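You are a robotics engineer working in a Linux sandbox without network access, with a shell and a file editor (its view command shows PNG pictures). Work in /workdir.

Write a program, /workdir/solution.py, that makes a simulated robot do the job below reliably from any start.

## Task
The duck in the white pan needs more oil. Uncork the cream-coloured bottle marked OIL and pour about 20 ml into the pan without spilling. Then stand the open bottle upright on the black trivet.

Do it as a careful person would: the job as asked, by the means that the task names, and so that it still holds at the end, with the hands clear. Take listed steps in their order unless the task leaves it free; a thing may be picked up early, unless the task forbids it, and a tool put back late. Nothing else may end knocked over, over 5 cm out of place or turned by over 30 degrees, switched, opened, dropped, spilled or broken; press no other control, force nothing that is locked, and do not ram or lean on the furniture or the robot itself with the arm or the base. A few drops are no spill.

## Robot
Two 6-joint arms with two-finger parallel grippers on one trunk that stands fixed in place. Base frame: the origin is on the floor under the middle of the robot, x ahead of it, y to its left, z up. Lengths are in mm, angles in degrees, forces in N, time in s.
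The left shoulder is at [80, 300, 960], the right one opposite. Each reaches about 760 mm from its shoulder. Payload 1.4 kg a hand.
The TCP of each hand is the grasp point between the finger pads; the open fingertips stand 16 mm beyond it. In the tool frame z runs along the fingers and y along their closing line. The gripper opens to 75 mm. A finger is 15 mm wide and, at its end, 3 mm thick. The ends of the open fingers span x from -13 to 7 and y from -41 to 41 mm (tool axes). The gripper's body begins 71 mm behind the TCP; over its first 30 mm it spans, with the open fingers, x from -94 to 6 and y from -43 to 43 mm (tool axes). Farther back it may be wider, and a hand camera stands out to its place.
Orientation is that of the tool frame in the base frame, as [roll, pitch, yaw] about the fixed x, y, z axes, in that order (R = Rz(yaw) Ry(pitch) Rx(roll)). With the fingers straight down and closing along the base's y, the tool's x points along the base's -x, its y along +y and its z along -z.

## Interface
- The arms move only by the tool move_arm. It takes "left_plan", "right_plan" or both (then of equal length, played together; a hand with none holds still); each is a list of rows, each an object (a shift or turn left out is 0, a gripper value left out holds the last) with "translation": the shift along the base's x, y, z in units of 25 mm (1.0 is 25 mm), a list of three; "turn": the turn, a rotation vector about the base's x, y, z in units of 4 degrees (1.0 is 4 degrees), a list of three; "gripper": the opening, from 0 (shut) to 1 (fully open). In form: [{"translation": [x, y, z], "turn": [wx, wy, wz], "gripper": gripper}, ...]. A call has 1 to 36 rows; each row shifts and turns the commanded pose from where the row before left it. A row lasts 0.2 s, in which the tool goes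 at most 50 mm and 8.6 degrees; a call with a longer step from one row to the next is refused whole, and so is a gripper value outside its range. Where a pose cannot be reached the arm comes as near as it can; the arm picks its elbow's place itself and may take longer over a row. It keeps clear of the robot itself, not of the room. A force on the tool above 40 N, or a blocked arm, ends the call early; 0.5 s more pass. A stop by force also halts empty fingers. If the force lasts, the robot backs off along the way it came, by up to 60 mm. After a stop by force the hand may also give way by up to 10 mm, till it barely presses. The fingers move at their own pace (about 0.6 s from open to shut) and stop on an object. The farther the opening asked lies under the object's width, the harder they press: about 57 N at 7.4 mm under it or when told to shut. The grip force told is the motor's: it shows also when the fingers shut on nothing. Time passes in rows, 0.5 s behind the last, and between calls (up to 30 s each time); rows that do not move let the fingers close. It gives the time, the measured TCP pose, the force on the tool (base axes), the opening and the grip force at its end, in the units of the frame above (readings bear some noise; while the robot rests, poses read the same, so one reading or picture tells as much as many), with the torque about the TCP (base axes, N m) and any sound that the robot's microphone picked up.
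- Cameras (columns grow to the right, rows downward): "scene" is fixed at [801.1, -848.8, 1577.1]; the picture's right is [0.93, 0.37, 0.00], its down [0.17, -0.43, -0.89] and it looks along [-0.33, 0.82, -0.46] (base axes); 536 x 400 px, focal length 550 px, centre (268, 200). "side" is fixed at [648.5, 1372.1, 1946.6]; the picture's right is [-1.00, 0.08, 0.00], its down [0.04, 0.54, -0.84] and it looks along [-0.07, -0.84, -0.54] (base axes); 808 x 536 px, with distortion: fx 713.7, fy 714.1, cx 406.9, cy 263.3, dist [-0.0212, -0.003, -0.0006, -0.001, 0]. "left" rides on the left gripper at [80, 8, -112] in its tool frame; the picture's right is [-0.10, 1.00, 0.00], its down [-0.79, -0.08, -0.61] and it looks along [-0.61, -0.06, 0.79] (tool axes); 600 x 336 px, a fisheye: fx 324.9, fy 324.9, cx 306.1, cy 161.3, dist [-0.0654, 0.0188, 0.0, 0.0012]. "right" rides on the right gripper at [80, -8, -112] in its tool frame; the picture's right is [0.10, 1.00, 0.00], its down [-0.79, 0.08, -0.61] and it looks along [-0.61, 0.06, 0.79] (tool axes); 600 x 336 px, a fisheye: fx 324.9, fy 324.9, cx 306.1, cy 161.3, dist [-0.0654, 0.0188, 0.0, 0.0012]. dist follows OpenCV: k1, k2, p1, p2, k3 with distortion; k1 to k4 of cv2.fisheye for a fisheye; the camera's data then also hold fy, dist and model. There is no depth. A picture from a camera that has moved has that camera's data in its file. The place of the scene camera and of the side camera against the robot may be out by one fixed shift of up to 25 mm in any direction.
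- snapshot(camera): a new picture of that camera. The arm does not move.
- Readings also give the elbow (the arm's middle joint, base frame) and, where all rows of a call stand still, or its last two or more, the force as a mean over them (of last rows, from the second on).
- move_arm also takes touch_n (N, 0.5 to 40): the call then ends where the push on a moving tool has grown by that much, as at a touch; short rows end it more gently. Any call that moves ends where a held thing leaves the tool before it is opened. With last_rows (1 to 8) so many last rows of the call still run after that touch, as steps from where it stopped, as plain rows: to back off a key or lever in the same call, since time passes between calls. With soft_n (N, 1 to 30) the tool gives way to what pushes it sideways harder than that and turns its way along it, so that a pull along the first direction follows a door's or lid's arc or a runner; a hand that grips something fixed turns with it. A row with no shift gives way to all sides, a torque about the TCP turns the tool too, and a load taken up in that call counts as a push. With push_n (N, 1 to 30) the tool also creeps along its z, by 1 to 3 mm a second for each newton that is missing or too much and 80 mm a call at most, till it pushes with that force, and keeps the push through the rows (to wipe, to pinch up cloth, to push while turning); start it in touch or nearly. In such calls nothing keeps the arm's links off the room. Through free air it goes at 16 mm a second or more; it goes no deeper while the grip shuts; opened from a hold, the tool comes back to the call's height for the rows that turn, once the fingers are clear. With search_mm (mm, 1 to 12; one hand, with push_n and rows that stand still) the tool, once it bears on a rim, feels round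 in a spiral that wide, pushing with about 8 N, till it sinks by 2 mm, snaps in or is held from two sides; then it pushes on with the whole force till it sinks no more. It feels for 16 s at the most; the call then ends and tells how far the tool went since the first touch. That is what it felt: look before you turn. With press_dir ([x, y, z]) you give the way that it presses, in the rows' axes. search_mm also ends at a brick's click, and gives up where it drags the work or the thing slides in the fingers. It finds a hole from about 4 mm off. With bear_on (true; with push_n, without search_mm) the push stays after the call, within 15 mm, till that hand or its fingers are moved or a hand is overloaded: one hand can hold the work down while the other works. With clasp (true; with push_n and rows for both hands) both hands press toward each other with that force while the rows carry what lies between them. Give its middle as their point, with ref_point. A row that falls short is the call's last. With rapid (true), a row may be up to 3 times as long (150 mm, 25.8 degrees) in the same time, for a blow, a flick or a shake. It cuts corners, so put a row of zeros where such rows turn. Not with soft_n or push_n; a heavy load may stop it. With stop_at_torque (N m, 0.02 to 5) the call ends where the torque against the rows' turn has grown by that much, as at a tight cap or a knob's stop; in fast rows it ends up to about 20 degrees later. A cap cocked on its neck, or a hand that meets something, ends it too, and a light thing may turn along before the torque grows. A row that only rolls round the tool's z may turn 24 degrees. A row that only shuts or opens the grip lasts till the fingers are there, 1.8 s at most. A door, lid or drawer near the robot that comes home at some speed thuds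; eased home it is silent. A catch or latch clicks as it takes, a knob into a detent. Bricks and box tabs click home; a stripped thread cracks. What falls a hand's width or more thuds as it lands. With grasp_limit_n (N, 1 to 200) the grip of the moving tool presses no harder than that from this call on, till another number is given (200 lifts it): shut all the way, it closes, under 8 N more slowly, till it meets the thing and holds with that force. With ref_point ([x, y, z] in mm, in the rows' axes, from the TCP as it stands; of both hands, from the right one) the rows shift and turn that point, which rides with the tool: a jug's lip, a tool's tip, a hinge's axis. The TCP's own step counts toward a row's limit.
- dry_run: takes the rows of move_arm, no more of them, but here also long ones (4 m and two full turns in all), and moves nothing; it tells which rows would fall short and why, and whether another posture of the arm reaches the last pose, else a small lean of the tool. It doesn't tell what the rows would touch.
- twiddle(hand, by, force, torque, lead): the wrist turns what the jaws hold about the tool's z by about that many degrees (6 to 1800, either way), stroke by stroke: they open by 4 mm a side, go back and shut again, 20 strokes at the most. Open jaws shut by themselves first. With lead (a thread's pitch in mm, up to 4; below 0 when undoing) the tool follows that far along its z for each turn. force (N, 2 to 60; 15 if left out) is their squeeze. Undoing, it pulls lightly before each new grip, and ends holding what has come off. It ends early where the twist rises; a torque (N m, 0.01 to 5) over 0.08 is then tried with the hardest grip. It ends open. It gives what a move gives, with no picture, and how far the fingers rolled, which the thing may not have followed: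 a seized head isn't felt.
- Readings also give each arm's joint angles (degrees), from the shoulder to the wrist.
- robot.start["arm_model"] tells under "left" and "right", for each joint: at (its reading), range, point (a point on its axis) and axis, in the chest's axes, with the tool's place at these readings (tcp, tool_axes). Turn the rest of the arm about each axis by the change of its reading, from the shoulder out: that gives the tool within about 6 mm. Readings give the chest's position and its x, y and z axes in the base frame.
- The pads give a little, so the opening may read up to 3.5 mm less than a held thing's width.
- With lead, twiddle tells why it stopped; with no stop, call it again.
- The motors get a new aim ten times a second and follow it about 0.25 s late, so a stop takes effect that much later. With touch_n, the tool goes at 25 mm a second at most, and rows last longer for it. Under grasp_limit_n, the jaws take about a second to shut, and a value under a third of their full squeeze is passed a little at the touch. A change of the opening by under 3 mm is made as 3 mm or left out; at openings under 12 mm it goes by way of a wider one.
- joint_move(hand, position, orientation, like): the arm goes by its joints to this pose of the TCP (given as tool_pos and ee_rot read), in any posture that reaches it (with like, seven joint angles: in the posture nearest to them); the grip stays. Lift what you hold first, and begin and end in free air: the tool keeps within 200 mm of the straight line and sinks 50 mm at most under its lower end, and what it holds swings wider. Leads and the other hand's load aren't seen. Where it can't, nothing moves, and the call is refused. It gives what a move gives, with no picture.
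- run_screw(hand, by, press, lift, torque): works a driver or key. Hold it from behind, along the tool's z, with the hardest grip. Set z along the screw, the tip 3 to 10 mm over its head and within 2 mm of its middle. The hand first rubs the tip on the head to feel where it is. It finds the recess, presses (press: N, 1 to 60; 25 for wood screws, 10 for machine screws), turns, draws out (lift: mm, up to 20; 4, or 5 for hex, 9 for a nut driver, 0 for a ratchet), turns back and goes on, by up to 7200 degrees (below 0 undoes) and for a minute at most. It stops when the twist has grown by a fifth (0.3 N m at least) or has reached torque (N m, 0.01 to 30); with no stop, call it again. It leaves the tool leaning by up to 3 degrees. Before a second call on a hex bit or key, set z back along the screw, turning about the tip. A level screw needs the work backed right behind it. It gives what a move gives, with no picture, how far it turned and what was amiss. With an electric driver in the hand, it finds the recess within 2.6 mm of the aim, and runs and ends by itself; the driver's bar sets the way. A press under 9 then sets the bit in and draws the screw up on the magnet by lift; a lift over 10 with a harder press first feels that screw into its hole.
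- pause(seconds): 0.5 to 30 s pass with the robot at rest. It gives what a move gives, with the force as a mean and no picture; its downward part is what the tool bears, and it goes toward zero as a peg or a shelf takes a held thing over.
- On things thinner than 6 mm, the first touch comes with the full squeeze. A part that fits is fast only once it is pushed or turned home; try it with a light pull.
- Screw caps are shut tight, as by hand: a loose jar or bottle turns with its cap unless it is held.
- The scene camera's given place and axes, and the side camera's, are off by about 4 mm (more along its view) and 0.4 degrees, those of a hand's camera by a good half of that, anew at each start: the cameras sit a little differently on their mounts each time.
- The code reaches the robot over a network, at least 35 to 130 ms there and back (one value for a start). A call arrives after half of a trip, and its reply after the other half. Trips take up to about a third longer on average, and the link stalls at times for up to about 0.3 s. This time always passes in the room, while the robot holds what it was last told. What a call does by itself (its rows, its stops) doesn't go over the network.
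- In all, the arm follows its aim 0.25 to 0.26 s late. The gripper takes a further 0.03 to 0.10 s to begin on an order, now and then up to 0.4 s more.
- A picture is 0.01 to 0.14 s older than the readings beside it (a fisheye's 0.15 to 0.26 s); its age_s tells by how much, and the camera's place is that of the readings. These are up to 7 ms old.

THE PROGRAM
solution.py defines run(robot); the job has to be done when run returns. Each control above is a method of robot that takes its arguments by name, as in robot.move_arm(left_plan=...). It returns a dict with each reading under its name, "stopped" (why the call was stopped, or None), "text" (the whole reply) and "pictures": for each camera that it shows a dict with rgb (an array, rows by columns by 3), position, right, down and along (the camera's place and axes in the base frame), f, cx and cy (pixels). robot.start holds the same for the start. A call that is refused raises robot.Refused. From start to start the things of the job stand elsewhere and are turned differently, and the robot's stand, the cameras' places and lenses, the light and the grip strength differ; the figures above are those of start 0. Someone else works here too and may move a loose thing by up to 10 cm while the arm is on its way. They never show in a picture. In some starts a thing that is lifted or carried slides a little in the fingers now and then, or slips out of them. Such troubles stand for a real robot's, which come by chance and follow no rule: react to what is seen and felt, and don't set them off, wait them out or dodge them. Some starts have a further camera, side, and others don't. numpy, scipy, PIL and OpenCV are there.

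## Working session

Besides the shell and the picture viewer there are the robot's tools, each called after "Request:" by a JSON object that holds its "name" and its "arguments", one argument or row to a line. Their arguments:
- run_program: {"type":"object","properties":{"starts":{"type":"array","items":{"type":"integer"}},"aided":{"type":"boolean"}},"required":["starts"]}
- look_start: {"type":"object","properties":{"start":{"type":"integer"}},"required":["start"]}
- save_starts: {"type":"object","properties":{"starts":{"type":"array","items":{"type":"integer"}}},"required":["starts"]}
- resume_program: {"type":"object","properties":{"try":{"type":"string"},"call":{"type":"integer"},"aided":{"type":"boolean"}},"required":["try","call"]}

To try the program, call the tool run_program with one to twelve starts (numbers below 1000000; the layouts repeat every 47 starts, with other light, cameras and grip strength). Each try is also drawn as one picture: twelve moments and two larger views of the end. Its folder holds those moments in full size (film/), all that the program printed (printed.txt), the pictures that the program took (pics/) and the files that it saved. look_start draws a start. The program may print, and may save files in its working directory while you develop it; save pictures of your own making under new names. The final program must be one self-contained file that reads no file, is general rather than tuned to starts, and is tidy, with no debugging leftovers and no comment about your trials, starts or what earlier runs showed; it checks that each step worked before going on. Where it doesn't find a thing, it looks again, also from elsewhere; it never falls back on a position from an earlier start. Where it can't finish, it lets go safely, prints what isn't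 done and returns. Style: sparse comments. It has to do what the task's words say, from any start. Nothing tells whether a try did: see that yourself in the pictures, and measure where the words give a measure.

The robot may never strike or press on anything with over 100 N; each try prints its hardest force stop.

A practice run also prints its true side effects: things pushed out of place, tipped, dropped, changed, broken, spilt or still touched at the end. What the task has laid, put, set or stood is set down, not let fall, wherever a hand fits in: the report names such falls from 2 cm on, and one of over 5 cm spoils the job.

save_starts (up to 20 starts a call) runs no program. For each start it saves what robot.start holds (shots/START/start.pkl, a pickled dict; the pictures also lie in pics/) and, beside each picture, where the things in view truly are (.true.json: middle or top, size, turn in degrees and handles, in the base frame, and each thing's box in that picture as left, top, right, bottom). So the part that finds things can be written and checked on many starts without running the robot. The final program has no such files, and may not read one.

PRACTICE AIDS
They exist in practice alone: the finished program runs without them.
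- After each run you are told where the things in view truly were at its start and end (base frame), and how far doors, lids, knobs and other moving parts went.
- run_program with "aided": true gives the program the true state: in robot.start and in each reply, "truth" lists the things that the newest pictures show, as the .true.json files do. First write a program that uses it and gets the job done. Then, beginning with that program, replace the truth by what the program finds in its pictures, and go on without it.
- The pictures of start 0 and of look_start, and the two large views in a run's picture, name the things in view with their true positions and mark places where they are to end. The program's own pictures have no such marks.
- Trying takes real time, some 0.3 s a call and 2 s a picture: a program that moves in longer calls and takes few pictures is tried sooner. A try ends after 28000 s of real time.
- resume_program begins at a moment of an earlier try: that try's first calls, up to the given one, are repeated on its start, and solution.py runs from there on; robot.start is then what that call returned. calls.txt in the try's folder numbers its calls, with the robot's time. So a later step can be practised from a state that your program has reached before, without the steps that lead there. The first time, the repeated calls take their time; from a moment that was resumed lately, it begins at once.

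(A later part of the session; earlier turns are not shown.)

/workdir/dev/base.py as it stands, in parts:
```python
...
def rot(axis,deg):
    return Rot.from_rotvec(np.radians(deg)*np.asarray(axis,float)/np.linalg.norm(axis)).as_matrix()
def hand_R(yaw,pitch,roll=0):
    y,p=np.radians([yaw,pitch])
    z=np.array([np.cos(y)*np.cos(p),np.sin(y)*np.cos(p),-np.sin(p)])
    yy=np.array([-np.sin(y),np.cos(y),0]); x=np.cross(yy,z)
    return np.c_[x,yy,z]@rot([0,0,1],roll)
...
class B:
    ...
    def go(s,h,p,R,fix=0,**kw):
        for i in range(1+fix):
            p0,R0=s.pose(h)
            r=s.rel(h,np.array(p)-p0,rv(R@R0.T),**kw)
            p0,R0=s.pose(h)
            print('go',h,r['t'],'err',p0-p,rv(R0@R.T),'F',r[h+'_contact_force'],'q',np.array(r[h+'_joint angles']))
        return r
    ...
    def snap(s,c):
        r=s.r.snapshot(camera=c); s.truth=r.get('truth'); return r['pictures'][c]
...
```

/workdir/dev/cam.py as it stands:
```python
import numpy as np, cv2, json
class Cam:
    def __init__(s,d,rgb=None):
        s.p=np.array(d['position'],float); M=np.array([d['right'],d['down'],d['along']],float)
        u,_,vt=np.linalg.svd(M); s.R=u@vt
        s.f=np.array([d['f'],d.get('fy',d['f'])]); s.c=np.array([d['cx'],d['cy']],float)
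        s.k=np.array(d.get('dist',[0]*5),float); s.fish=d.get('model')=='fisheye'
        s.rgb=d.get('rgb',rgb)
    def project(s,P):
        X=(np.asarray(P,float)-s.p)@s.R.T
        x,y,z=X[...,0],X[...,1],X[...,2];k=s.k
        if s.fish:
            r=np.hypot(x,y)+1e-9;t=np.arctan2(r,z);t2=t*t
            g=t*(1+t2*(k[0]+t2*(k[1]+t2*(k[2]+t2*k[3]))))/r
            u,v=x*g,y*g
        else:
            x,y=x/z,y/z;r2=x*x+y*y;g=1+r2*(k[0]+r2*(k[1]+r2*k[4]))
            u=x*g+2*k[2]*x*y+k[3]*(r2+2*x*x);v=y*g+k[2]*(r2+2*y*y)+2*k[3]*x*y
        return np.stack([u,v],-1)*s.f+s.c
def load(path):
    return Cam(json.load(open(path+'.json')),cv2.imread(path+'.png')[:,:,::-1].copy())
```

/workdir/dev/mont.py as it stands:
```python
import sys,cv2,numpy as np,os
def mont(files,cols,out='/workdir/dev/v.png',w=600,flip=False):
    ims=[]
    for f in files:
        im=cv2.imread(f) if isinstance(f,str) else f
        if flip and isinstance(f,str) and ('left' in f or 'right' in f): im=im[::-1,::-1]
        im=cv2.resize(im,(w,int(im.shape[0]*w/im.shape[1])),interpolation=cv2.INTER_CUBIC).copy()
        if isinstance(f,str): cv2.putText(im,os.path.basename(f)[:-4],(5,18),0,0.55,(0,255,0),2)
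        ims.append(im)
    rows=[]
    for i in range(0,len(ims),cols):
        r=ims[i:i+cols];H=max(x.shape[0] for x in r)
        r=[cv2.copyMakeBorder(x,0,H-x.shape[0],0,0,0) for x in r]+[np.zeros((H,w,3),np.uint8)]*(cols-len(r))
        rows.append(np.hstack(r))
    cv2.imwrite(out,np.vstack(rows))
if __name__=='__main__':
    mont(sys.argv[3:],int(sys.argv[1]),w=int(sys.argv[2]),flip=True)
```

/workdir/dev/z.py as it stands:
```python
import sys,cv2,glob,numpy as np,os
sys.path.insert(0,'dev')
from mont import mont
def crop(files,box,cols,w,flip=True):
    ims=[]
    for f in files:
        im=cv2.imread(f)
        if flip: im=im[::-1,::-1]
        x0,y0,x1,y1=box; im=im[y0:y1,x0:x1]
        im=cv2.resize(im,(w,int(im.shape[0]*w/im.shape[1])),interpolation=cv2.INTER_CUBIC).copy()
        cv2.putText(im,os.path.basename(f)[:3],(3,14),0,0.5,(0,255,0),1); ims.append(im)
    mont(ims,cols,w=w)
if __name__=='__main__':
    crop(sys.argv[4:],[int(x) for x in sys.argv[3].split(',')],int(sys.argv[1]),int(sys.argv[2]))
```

View /workdir/dev/v.png

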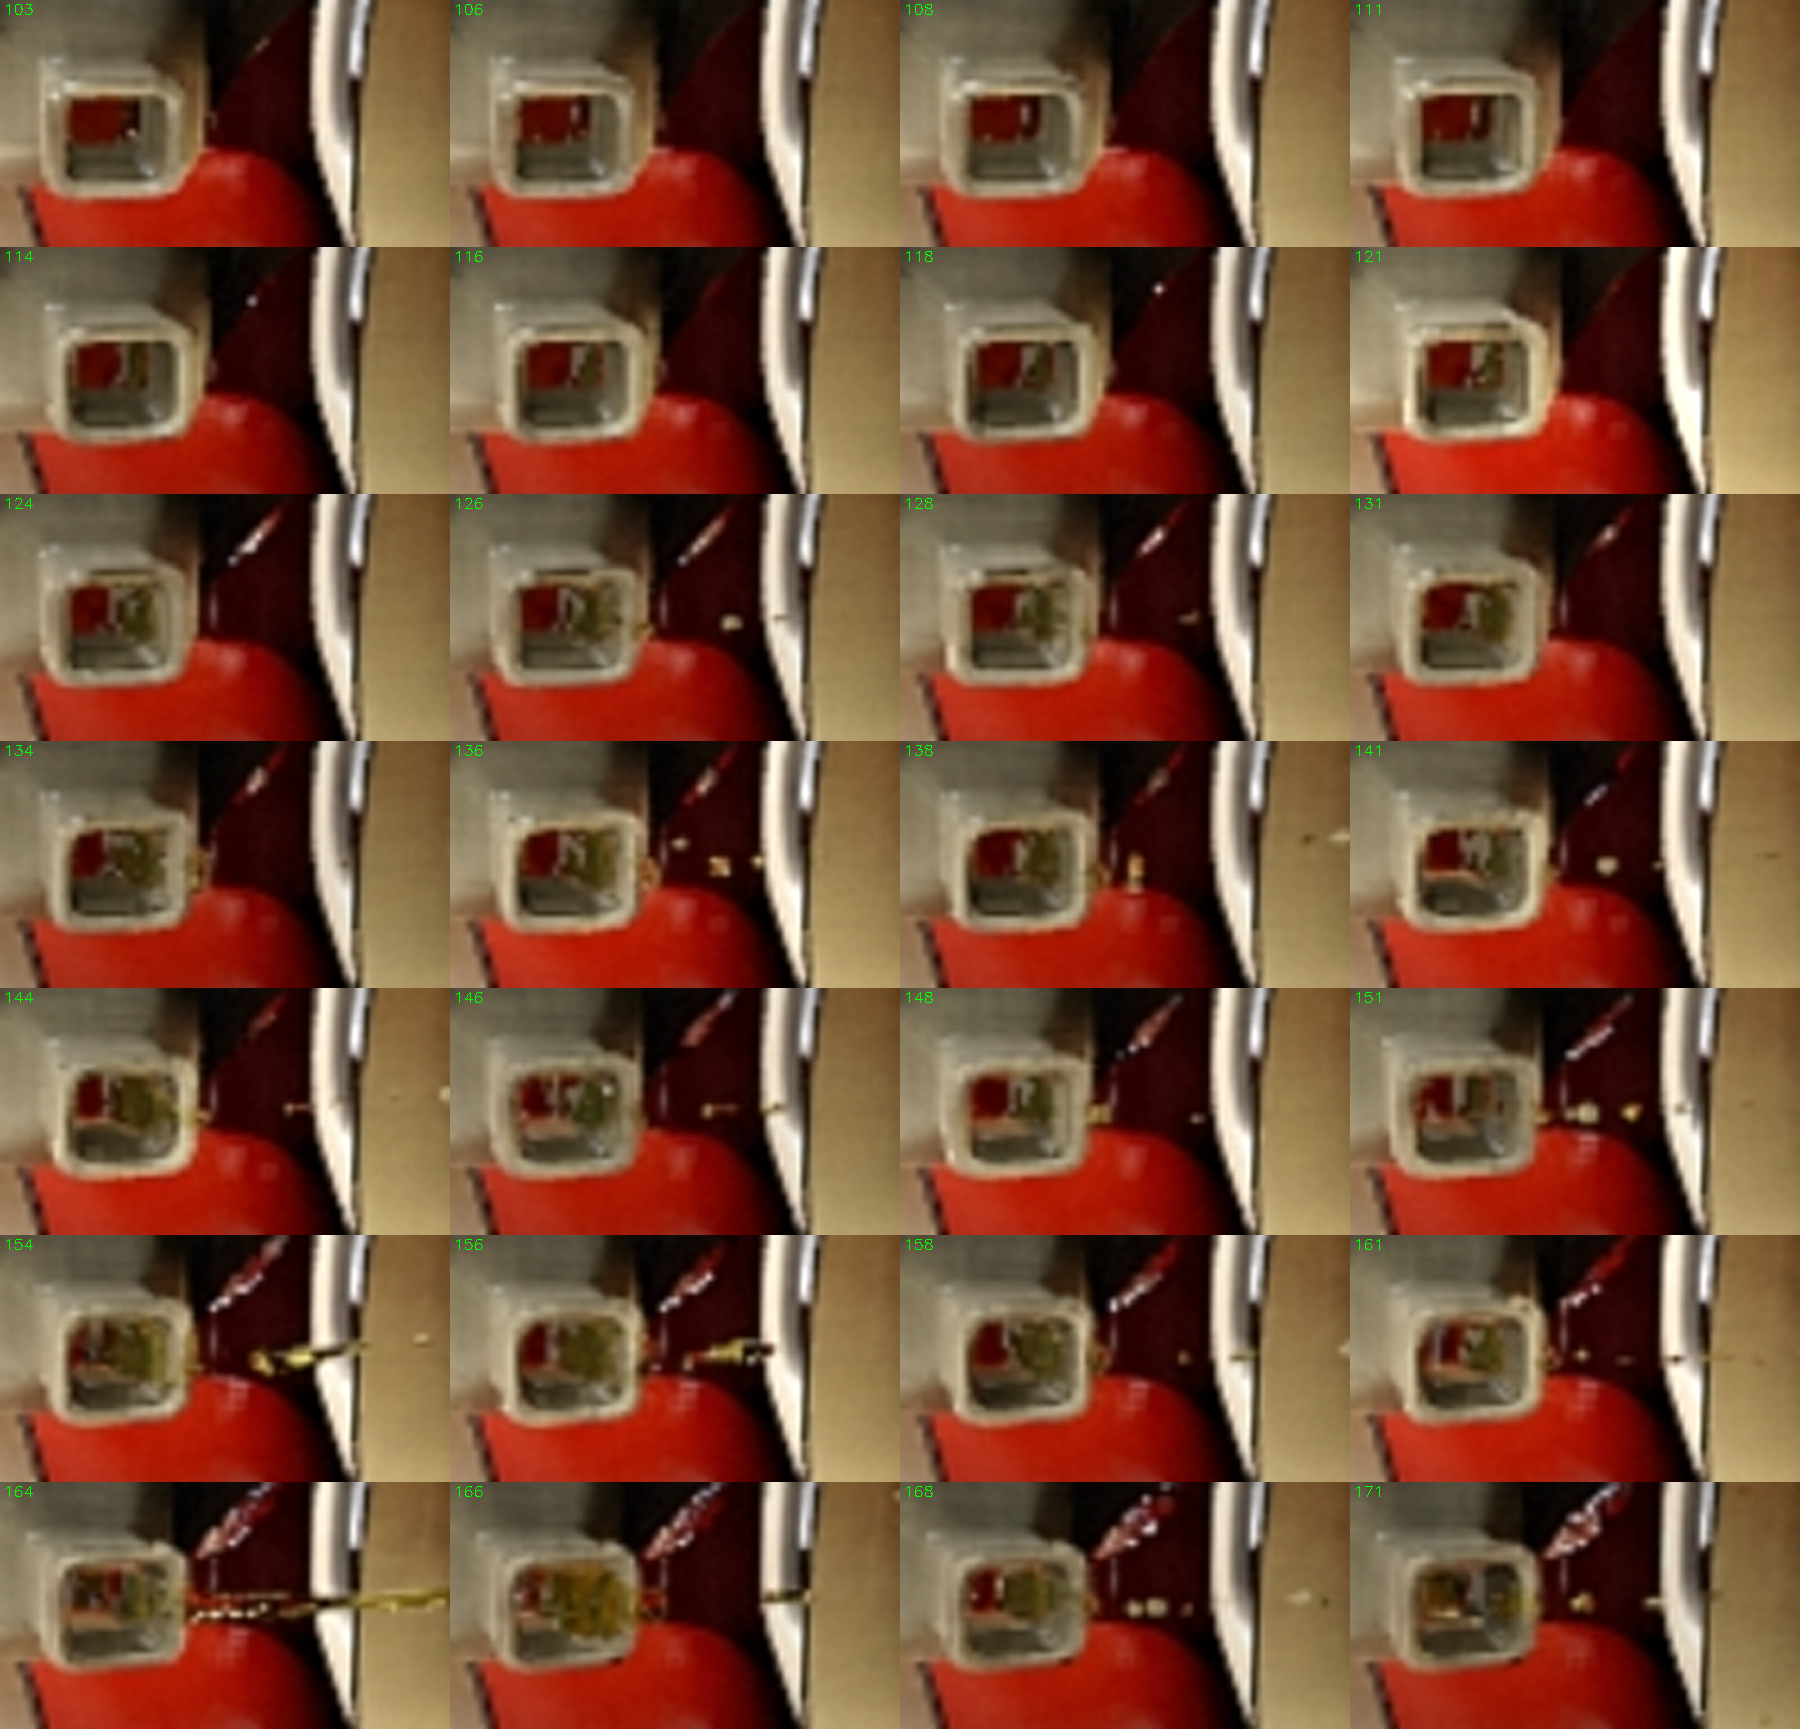

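```bash
cd /workdir && P=runs/010_start1/pics; python3 dev/z.py 4 450 350,140,570,336 $P/{121,128,131,138,141,148,151,154,158,161,168,171}_left.png
```

```text
(no output)
```

View /workdir/dev/v.png

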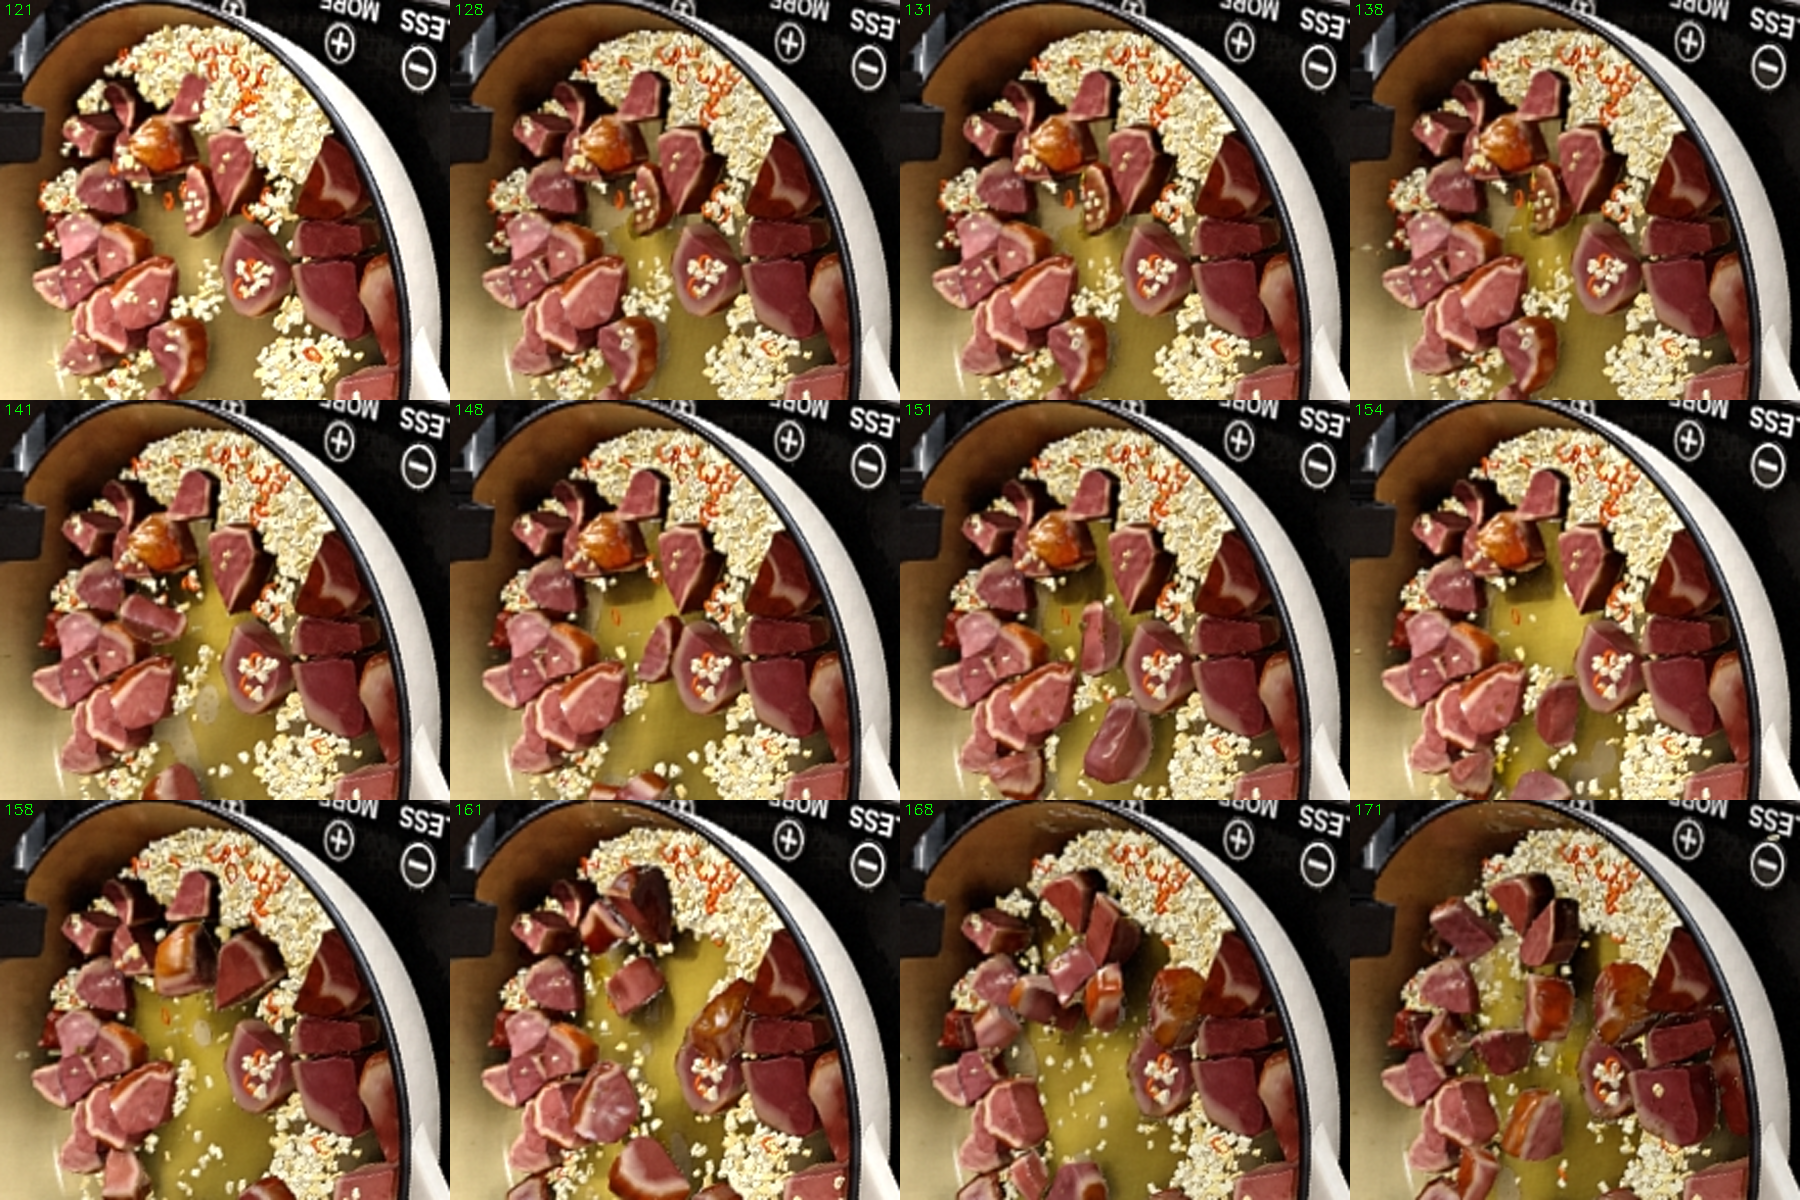

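```bash
cd /workdir && cat dev/base.py dev/cam.py - > solution.py <<'E'
def run(robot):
    b=B(robot)
    h='right'
    lip=np.array([520,-65,990.]); yaw=22
    hd=np.array([np.cos(np.radians(yaw)),np.sin(np.radians(yaw)),0]); lf=np.array([-hd[1],hd[0],0])
    R0=hand_R(yaw,12); off=R0.T@(np.array([0,0,68])+9*lf)
    def pose(t):
        R=rot(hd,-t)@R0; return lip-R@off,R
    RL=hand_R(-38,15,90)
    b.go(h,b.pose(h)[0],pose(75)[1],mm=10,deg=2)
    b.go('left',lip+[0,0,20]-125*RL[:,2]+[5,12,0],RL,fix=1,hold=1)
    b.go(h,pose(75)[0]+[0,0,70],pose(75)[1],mm=10,deg=2)
    b.go(h,*pose(80),mm=10,deg=2,fix=1)
    b.snap('left')
    for t in (84,88):
        b.go(h,*pose(t),mm=10,deg=2); 
        print([x for x in b.truth if 'oil' in x['name']])
    for k in range(4):
        b.snap('left');print(t,k,b.last['t'])
        b.last=robot.pause(seconds=1.5)
    print([x for x in b.truth if 'oil' in x['name']])
    b.go(h,*pose(70),mm=10,deg=5)
    b.go(h,pose(0)[0]+[0,-80,150],pose(0)[1],mm=20,deg=5)
    b.snap('left');b.snap('side');b.snap('scene')
E
```

```text
(no output)
```

Request:
{"name": "resume_program", "arguments": {
  "try": "009_start1",
  "call": 81,
  "aided": true
}}

```text
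start 1: the program ran to its end; ended at 113 s after 22 calls; force stops 0; side effects: spilled 15 ml or g; oil is still touched; oil/cap is still touched; something was spilt; picture: runs/011_start1/film.png
truly, at the start (base frame, mm): oil bottle middle [414.0, -125.0, 976.0], turned -96.0 degrees; shallow casserole pan middle [770.0, -110.0, 934.0], turned -90.0 degrees; trivet top [418.0, 130.0, 918.0], turned 164.0 degrees; trivet middle [418.0, 130.0, 909.0], turned 164.0 degrees; cork stopper middle [414.0, -125.0, 1055.0], turned -96.0 degrees; top drawer unit drawer middle [640.0, 350.0, 777.0], slid to 0.0 (shut 0.0, open 635.0); steel mixing bowl middle [715.0, 400.0, 950.0], turned -90.0 degrees; slotted turner middle [758.0, 217.0, 916.0], turned -2.0 degrees; hob power key middle [624.0, 10.0, 905.0], slid to -0.0 (shut 0.0, open 2.0)
truly, at the end (base frame, mm): oil bottle middle [516.0, -151.0, 1060.0], turned -73.0 degrees; shallow casserole pan middle [770.0, -110.0, 934.0], turned -90.0 degrees; trivet top [418.0, 130.0, 918.0], turned 164.0 degrees; cork stopper middle [429.0, 20.0, 1052.0], turned -84.0 degrees; trivet middle [418.0, 130.0, 909.0], turned 164.0 degrees; left zone key middle [624.0, -140.0, 905.0], slid to -0.0 (shut 0.0, open 2.0); middle zone key middle [624.0, -195.0, 905.0], slid to -0.0 (shut 0.0, open 2.0); plus key middle [624.0, -75.0, 905.0], slid to -0.0 (shut 0.0, open 2.0); duck piece middle [665.0, -136.0, 921.0], turned -90.0 degrees; right zone key middle [624.0, -250.0, 905.0], slid to -0.0 (shut 0.0, open 2.0); duck piece middle [680.0, -190.0, 921.0], turned -90.0 degrees; duck piece middle [685.0, -107.0, 919.0], turned -90.0 degrees; minus key middle [624.0, -35.0, 905.0], slid to -0.0 (shut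 0.0, open 2.0); duck piece middle [690.0, -154.0, 923.0], turned -90.0 degrees; duck piece middle [668.0, -46.0, 924.0], turned -90.0 degrees; duck piece middle [704.0, -170.0, 920.0], turned -90.0 degrees
truly, parts that move: top drawer unit drawer slides from 0 (shut) to 635 (open) mm: 0 at the start, 0 to 0 on the way, 0 at the end; hob power key slides from 0 (shut) to 2 (open) mm: -0 at the start, -0 to -0 on the way, -0 at the end; left zone key slides from 0 (shut) to 2 (open) mm: -0 at the start, -0 to -0 on the way, -0 at the end; plus key slides from 0 (shut) to 2 (open) mm: -0 at the start, -0 to -0 on the way, -0 at the end; middle zone key slides from 0 (shut) to 2 (open) mm: -0 at the start, -0 to -0 on the way, -0 at the end; minus key slides from 0 (shut) to 2 (open) mm: -0 at the start, -0 to -0 on the way, -0 at the end; right zone key slides from 0 (shut) to 2 (open) mm: -0 at the start, -0 to -0 on the way, -0 at the end
go right 85.9 err [-0.9  0.9 -8.5] [-0.6  0.2 -0.4] F [-1.8, -0.4, -3.8] q [ 13.7  46.8   0.   72.2 -25.6  93.7 -75.7]
go left 88.3 err [ 2.1 -2.9 -9.8] [1.2 0.7 0.1] F [2.8, -2.1, -0.2] q [ 45.   -0.2   0.  133.5 -26.9  96.9 -88.5]
go left 89.3 err [-0.2 -0.   0.4] [-0.2 -0.4  0.1] F [2.3, -2.1, -1.1] q [ 44.9  -2.    0.  134.2 -27.4  96.8 -88.3]
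go right 94.1 err [ 1.8  1.3 11.2] [-0.8 -0.8 -0.2] F [4.2, 2.0, -2.9] q [ 30.4  13.1   0.  122.8 -43.3 110.3 -75.4]
go right 96.2 err [-3.8 -1.8 12.7] [ 0.9 -1.2  0. ] F [-0.2, -0.3, 0.9] q [ 30.5  23.    0.  130.4 -62.6 110.3 -79.3]
go right 97.2 err [-1.5 -2.1 -5.1] [-0.6  0.4  0.1] F [0.1, -0.1, -4.0] q [ 30.3  25.4   0.  130.3 -62.9 110.  -79.7]
go right 98.2 err [-0.5  0.3 -3. ] [0.  0.6 0.2] F [-3.8, -1.2, -1.2] q [ 30.5  25.4   0.  129.8 -63.3 110.2 -83.3]
[{'name': 'oil bottle', 'centre': [539.0, -141.0, 984.0], 'size': [49.0, 43.0, 152.0], 'yaw': -71.0, 'tilt': 81, 'foot_top_z': [948.0, 1020.0]}]
go right 99.3 err [ 0.4 -0.2  0.7] [-0.2  0.1  0.3] F [-2.3, -1.2, -1.1] q [ 30.5  25.5   0.  129.8 -64.7 110.1 -88. ]
[{'name': 'oil bottle', 'centre': [539.0, -141.0, 984.0], 'size': [49.0, 43.0, 152.0], 'yaw': -71.0, 'tilt': 81, 'foot_top_z': [948.0, 1020.0]}]
88 0 99.3
88 1 101.4
88 2 103.5
88 3 105.6
[{'name': 'oil bottle', 'centre': [542.0, -141.0, 1001.0], 'size': [49.0, 43.0, 152.0], 'yaw': -104.0, 'tilt': 89, 'foot_top_z': [975.0, 1028.0]}]
go right 109.1 err [-0.4 -1.1 -3.5] [-0.5 -0.1 -1.3] F [2.7, 1.6, -6.5] q [ 30.5  25.3   0.  129.3 -60.2 111.1 -69.4]
go right 112.6 err [-0.8  2.3 -3.1] [-1.6  3.3 -4.4] F [5.3, 2.2, -2.9] q [ 18.   -0.3   0.  115.   -9.1  90.5  -0.3]
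```

```bash
cd /workdir && P=runs/011_start1/pics; ls $P/*.png; python3 dev/mont.py 3 600 $(ls $P/*.png | tail -9)
```

```text
runs/011_start1/pics/099_left.png
runs/011_start1/pics/107_left.png
runs/011_start1/pics/111_left.png
runs/011_start1/pics/113_left.png
runs/011_start1/pics/115_left.png
runs/011_start1/pics/118_left.png
runs/011_start1/pics/123_left.png
runs/011_start1/pics/124_side.png
runs/011_start1/pics/125_scene.png
```

View /workdir/dev/v.png

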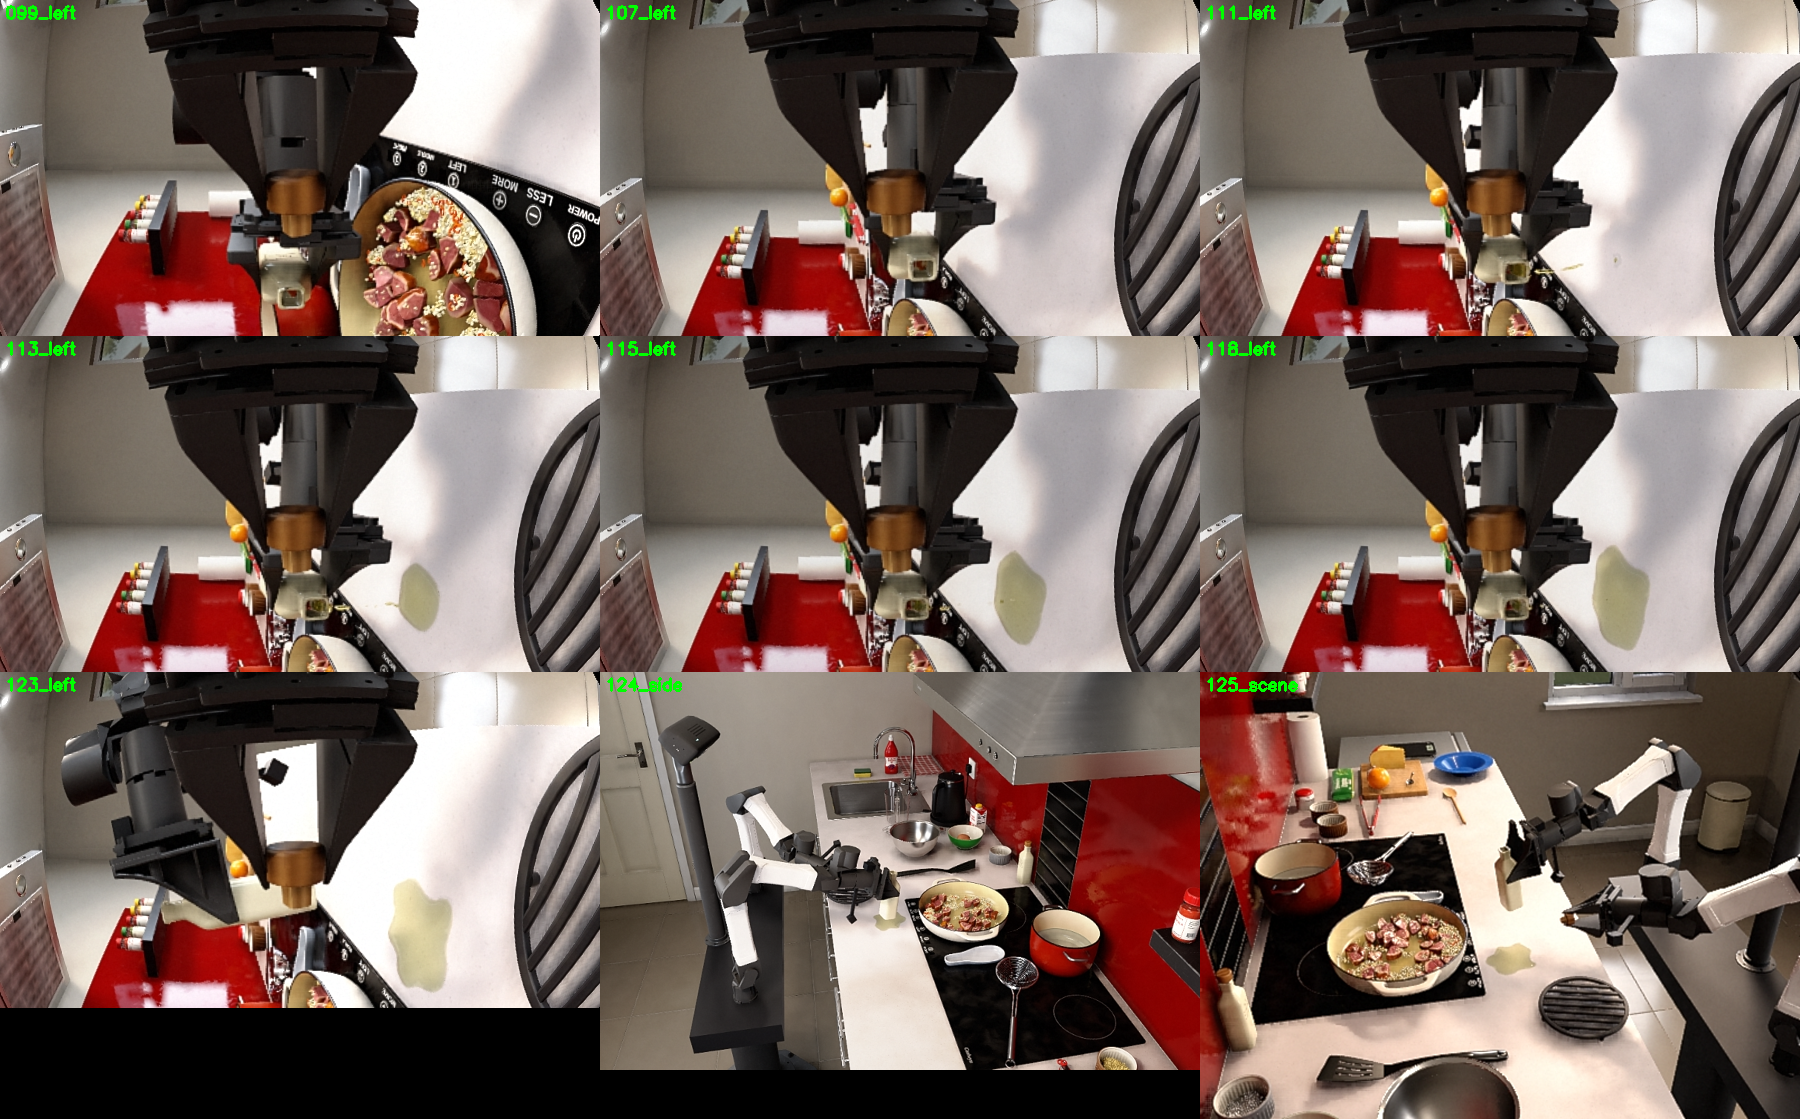

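```bash
cd /workdir && cat dev/base.py dev/cam.py - > solution.py <<'E'
def run(robot):
    b=B(robot)
    h='right'
    lip=np.array([720,-125,1022.]); yaw=22
    hd=np.array([np.cos(np.radians(yaw)),np.sin(np.radians(yaw)),0]); lf=np.array([-hd[1],hd[0],0])
    R0=hand_R(yaw,12); off=R0.T@(np.array([0,0,68])+9*lf)
    def pose(t):
        R=rot(hd,-t)@R0; return lip-R@off,R
    RL=hand_R(-38,22,90)
    b.go('left',lip+[0,0,45]-95*RL[:,2]+[5,12,0],RL,fix=1,hold=1)
    b.go(h,*pose(82),mm=10,deg=2,fix=1)
    b.snap('left');b.snap('right')
    for t in (84,84.5,85,85.5,86,86.5):
        b.go(h,*pose(t),mm=10,deg=2); b.snap('left')
    b.go(h,*pose(89.3),mm=10,deg=2); b.snap('left');b.snap('right')
    b.last=robot.pause(seconds=2); b.snap('left')
    b.last=robot.pause(seconds=2); b.snap('left');b.snap('right')
    b.go(h,pose(78)[0]+[0,0,30],pose(78)[1],mm=10,deg=5)
    for k in range(6):
        b.snap('left');print(k,b.last['t'])
        b.last=robot.pause(seconds=5)
    b.snap('left')
E
```

```text
(no output)
```

Request:
{"name": "resume_program", "arguments": {
  "try": "009_start1",
  "call": 81,
  "aided": true
}}

```text
start 1: the program ran to its end; ended at 136 s after 40 calls; force stops 0; side effects: oil tipped; oil is still touched; oil/cap is still touched; picture: runs/012_start1/film.png
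truly, at the start (base frame, mm): oil bottle middle [414.0, -125.0, 976.0], turned -96.0 degrees; shallow casserole pan middle [770.0, -110.0, 934.0], turned -90.0 degrees; trivet top [418.0, 130.0, 918.0], turned 164.0 degrees; trivet middle [418.0, 130.0, 909.0], turned 164.0 degrees; cork stopper middle [414.0, -125.0, 1055.0], turned -96.0 degrees; top drawer unit drawer middle [640.0, 350.0, 777.0], slid to 0.0 (shut 0.0, open 635.0); steel mixing bowl middle [715.0, 400.0, 950.0], turned -90.0 degrees; slotted turner middle [758.0, 217.0, 916.0], turned -2.0 degrees; hob power key middle [624.0, 10.0, 905.0], slid to -0.0 (shut 0.0, open 2.0)
truly, at the end (base frame, mm): oil bottle middle [743.0, -198.0, 1033.0], turned -69.0 degrees; shallow casserole pan middle [770.0, -110.0, 934.0], turned -90.0 degrees; trivet top [418.0, 130.0, 918.0], turned 164.0 degrees; cork stopper middle [658.0, -63.0, 1109.0], turned -83.0 degrees; duck piece middle [755.0, -206.0, 925.0], turned -88.0 degrees; duck piece middle [706.0, -197.0, 925.0], turned -104.0 degrees; duck piece middle [729.0, -191.0, 922.0], turned -86.0 degrees; duck piece middle [756.0, -176.0, 918.0], turned -82.0 degrees; duck piece middle [710.0, -162.0, 920.0], turned -87.0 degrees; duck piece middle [721.0, -218.0, 921.0], turned -92.0 degrees; duck piece middle [759.0, -148.0, 922.0], turned -97.0 degrees; duck piece middle [774.0, -224.0, 924.0], turned -90.0 degrees; duck piece middle [789.0, -156.0, 924.0], turned -92.0 degrees; duck piece middle [792.0, -200.0, 919.0], turned -90.0 degrees; duck piece middle [684.0, -185.0, 919.0], turned -52.0 degrees; duck piece middle [692.0, -145.0, 923.0], turned -73.0 degrees
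truly, parts that move: top drawer unit drawer slides from 0 (shut) to 635 (open) mm: 0 at the start, 0 to 0 on the way, 0 at the end; hob power key slides from 0 (shut) to 2 (open) mm: -0 at the start, -0 to -0 on the way, -0 at the end
go left 86.1 err [-2.3 -1.2 -0.1] [-0.1 -0.4 -0.1] F [-7.5, 5.3, -2.6] q [ 34.   50.1   0.   39.5  22.   86.3 -91.7]
go left 87.1 err [ 0.5  0.2 -0.8] [0.2 0.1 0. ] F [-9.4, 5.5, -4.0] q [ 33.7  51.8   0.   36.   24.5  86.1 -91.7]
go right 88.6 err [-1.4 -0.3  8.3] [ 0.2 -0.7  0. ] F [5.6, 1.8, -0.3] q [ 13.7  49.2   0.   76.3 -34.6  93.6 -82.1]
go right 89.6 err [-0.6  0.9 -0.1] [-0.  -0.1  0. ] F [0.7, -0.4, -0.3] q [ 13.8  49.9   0.   76.3 -34.6  93.6 -82.1]
go right 90.4 err [-0.5  0.1 -0. ] [0.  0.1 0.1] F [1.7, -0.3, -1.0] q [ 13.7  49.9   0.   76.3 -34.9  93.6 -84.1]
go right 91.2 err [ 0.  -0.2 -2.5] [0.2 0.3 0.1] F [-2.6, -0.7, -0.8] q [ 13.7  50.1   0.   76.3 -35.   93.6 -84.3]
go right 92.0 err [ 0.1 -0.4 -2. ] [-0.2  0.2  0.1] F [-4.3, 0.0, -1.1] q [ 13.7  50.1   0.   76.3 -35.1  93.5 -85.2]
go right 92.8 err [-0.4  0.5 -1.3] [-0.1  0.1  0.1] F [-4.2, -1.5, -2.2] q [ 13.7  50.1   0.   76.3 -35.3  93.6 -85.7]
go right 93.7 err [-0.2  0.2 -1.7] [0.2 0.3 0.1] F [-2.4, -0.5, -1.8] q [ 13.7  50.1   0.   76.3 -35.3  93.6 -85.7]
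go right 94.5 err [ 0.2 -0.2 -0.1] [-0.2 -0.1  0.1] F [-2.4, -1.7, -1.8] q [ 13.7  50.1   0.   76.3 -35.7  93.5 -86.7]
go right 95.5 err [ 0.9  0.2 -0.3] [ 0.1 -0.1  0.2] F [-9.4, -2.2, -2.5] q [ 13.7  50.4   0.   76.1 -36.6  93.5 -89.2]
go right 102.1 err [  0.8   0.6 -19.1] [-1.3  0.9 -1. ] F [-0.6, -0.7, -5.9] q [ 14.   49.2   0.   73.5 -29.1  94.8 -79.1]
0 102.1
1 107.7
2 113.3
3 118.9
4 124.5
5 130.1
```

```bash
cd /workdir; ls runs/012_start1/pics/*.png | xargs -n1 basename | tr '\n' ' '
```

```text
099_left.png 104_left.png 105_right.png 108_left.png 110_left.png 112_left.png 114_left.png 116_left.png 118_left.png 121_left.png 122_right.png 124_left.png 127_left.png 128_right.png 130_left.png 133_left.png 135_left.png 138_left.png 140_left.png 143_left.png 145_left.png 
```

```bash
cd /workdir && P=runs/012_start1/pics; python3 dev/mont.py 3 600 $P/{104_left,105_right,121_left,122_right,127_left,128_right,130_left,135_left,145_left}.png; ls -l --time-style=full-iso $P/*.png | awk '{print $7,$9}' | cut -c1-8,19- | tr '\n' ';'
```

```text
00:00:00 runs/012_start1/pics/099_left.png;00:00:00 runs/012_start1/pics/104_left.png;00:00:00 runs/012_start1/pics/105_right.png;00:00:00 runs/012_start1/pics/108_left.png;00:00:00 runs/012_start1/pics/110_left.png;00:00:00 runs/012_start1/pics/112_left.png;00:00:00 runs/012_start1/pics/114_left.png;00:00:00 runs/012_start1/pics/116_left.png;00:00:00 runs/012_start1/pics/118_left.png;00:00:00 runs/012_start1/pics/121_left.png;00:00:00 runs/012_start1/pics/122_right.png;00:00:00 runs/012_start1/pics/124_left.png;00:00:00 runs/012_start1/pics/127_left.png;00:00:00 runs/012_start1/pics/128_right.png;00:00:00 runs/012_start1/pics/130_left.png;00:00:00 runs/012_start1/pics/133_left.png;00:00:00 runs/012_start1/pics/135_left.png;00:00:00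 runs/012_start1/pics/138_left.png;00:00:00 runs/012_start1/pics/140_left.png;00:00:00 runs/012_start1/pics/143_left.png;00:00:00 runs/012_start1/pics/145_left.png;
```

View /workdir/dev/v.png

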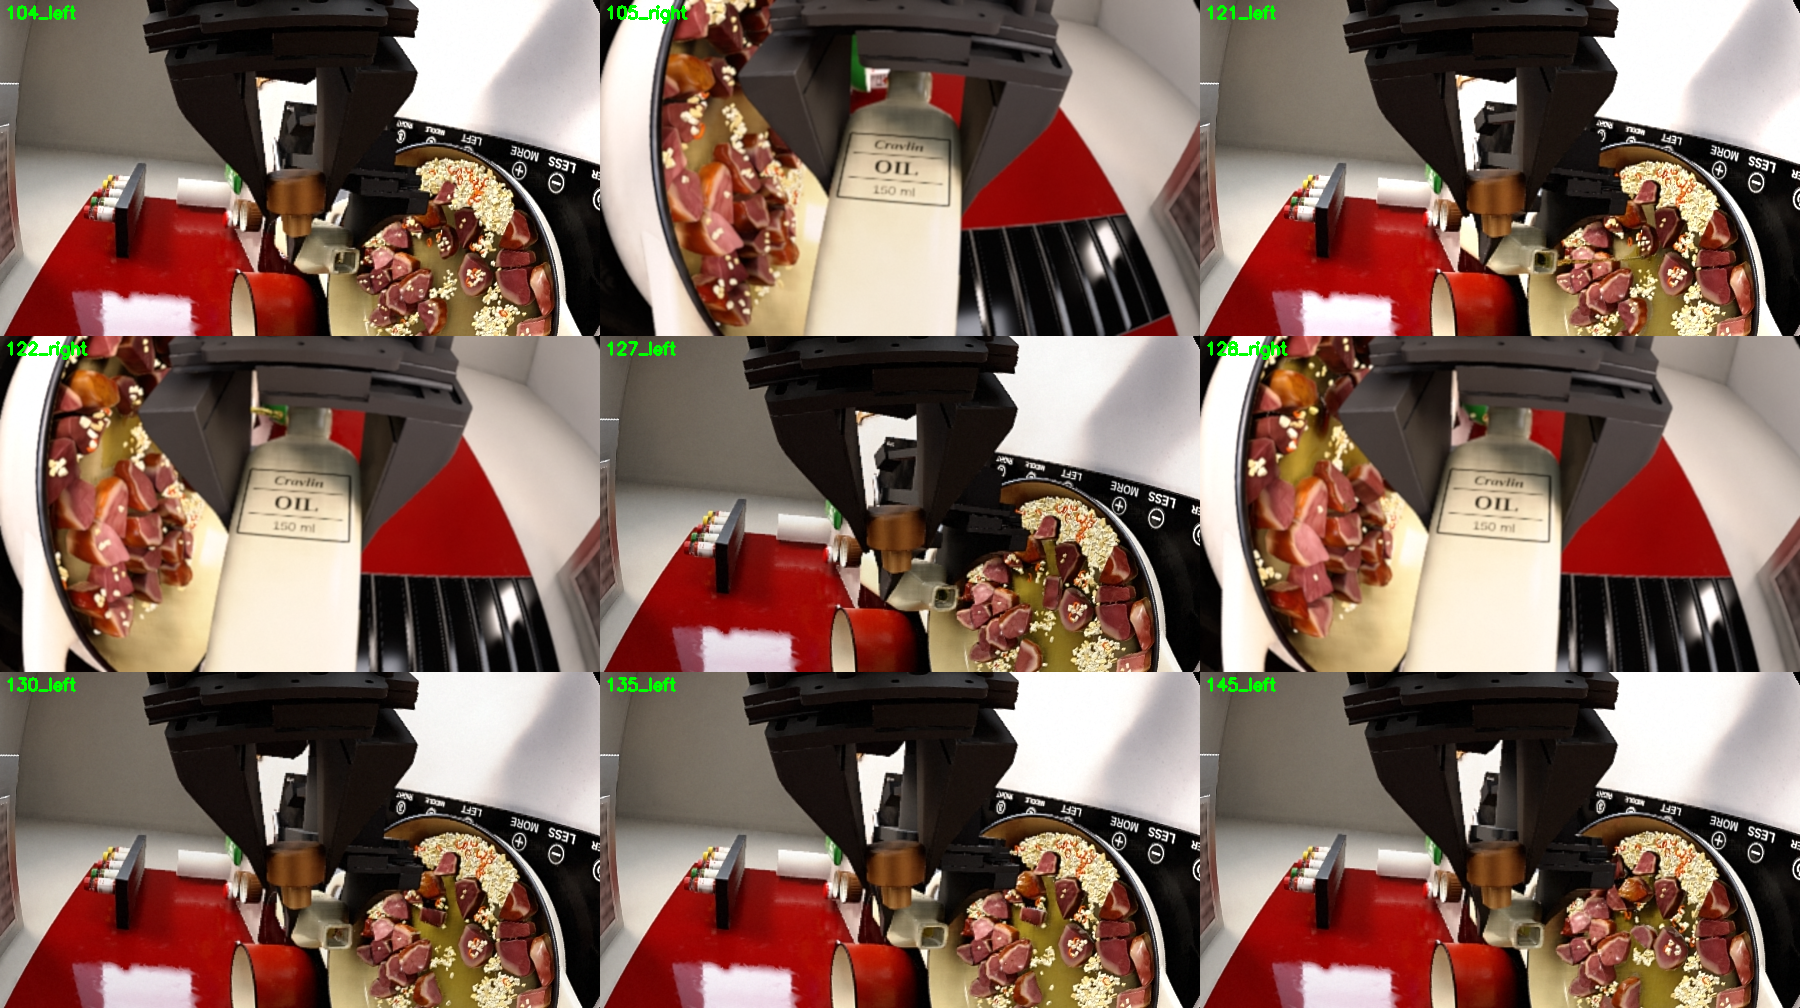

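```bash
cd /workdir && P=runs/012_start1/pics; python3 dev/z.py 4 450 315,232,405,287 $P/{104,108,110,112,114,116,118,121,124,127,130,145}_left.png; cp dev/v.png dev/v1.png; python3 dev/z.py 3 600 220,40,380,140 $P/{105,122,128}_right.png; python3 -c "
import cv2,numpy as np
cv2.imwrite('dev/v.png',np.vstack([cv2.imread('dev/v1.png'),cv2.imread('dev/v.png')]))"
```

```text
(no output)
```

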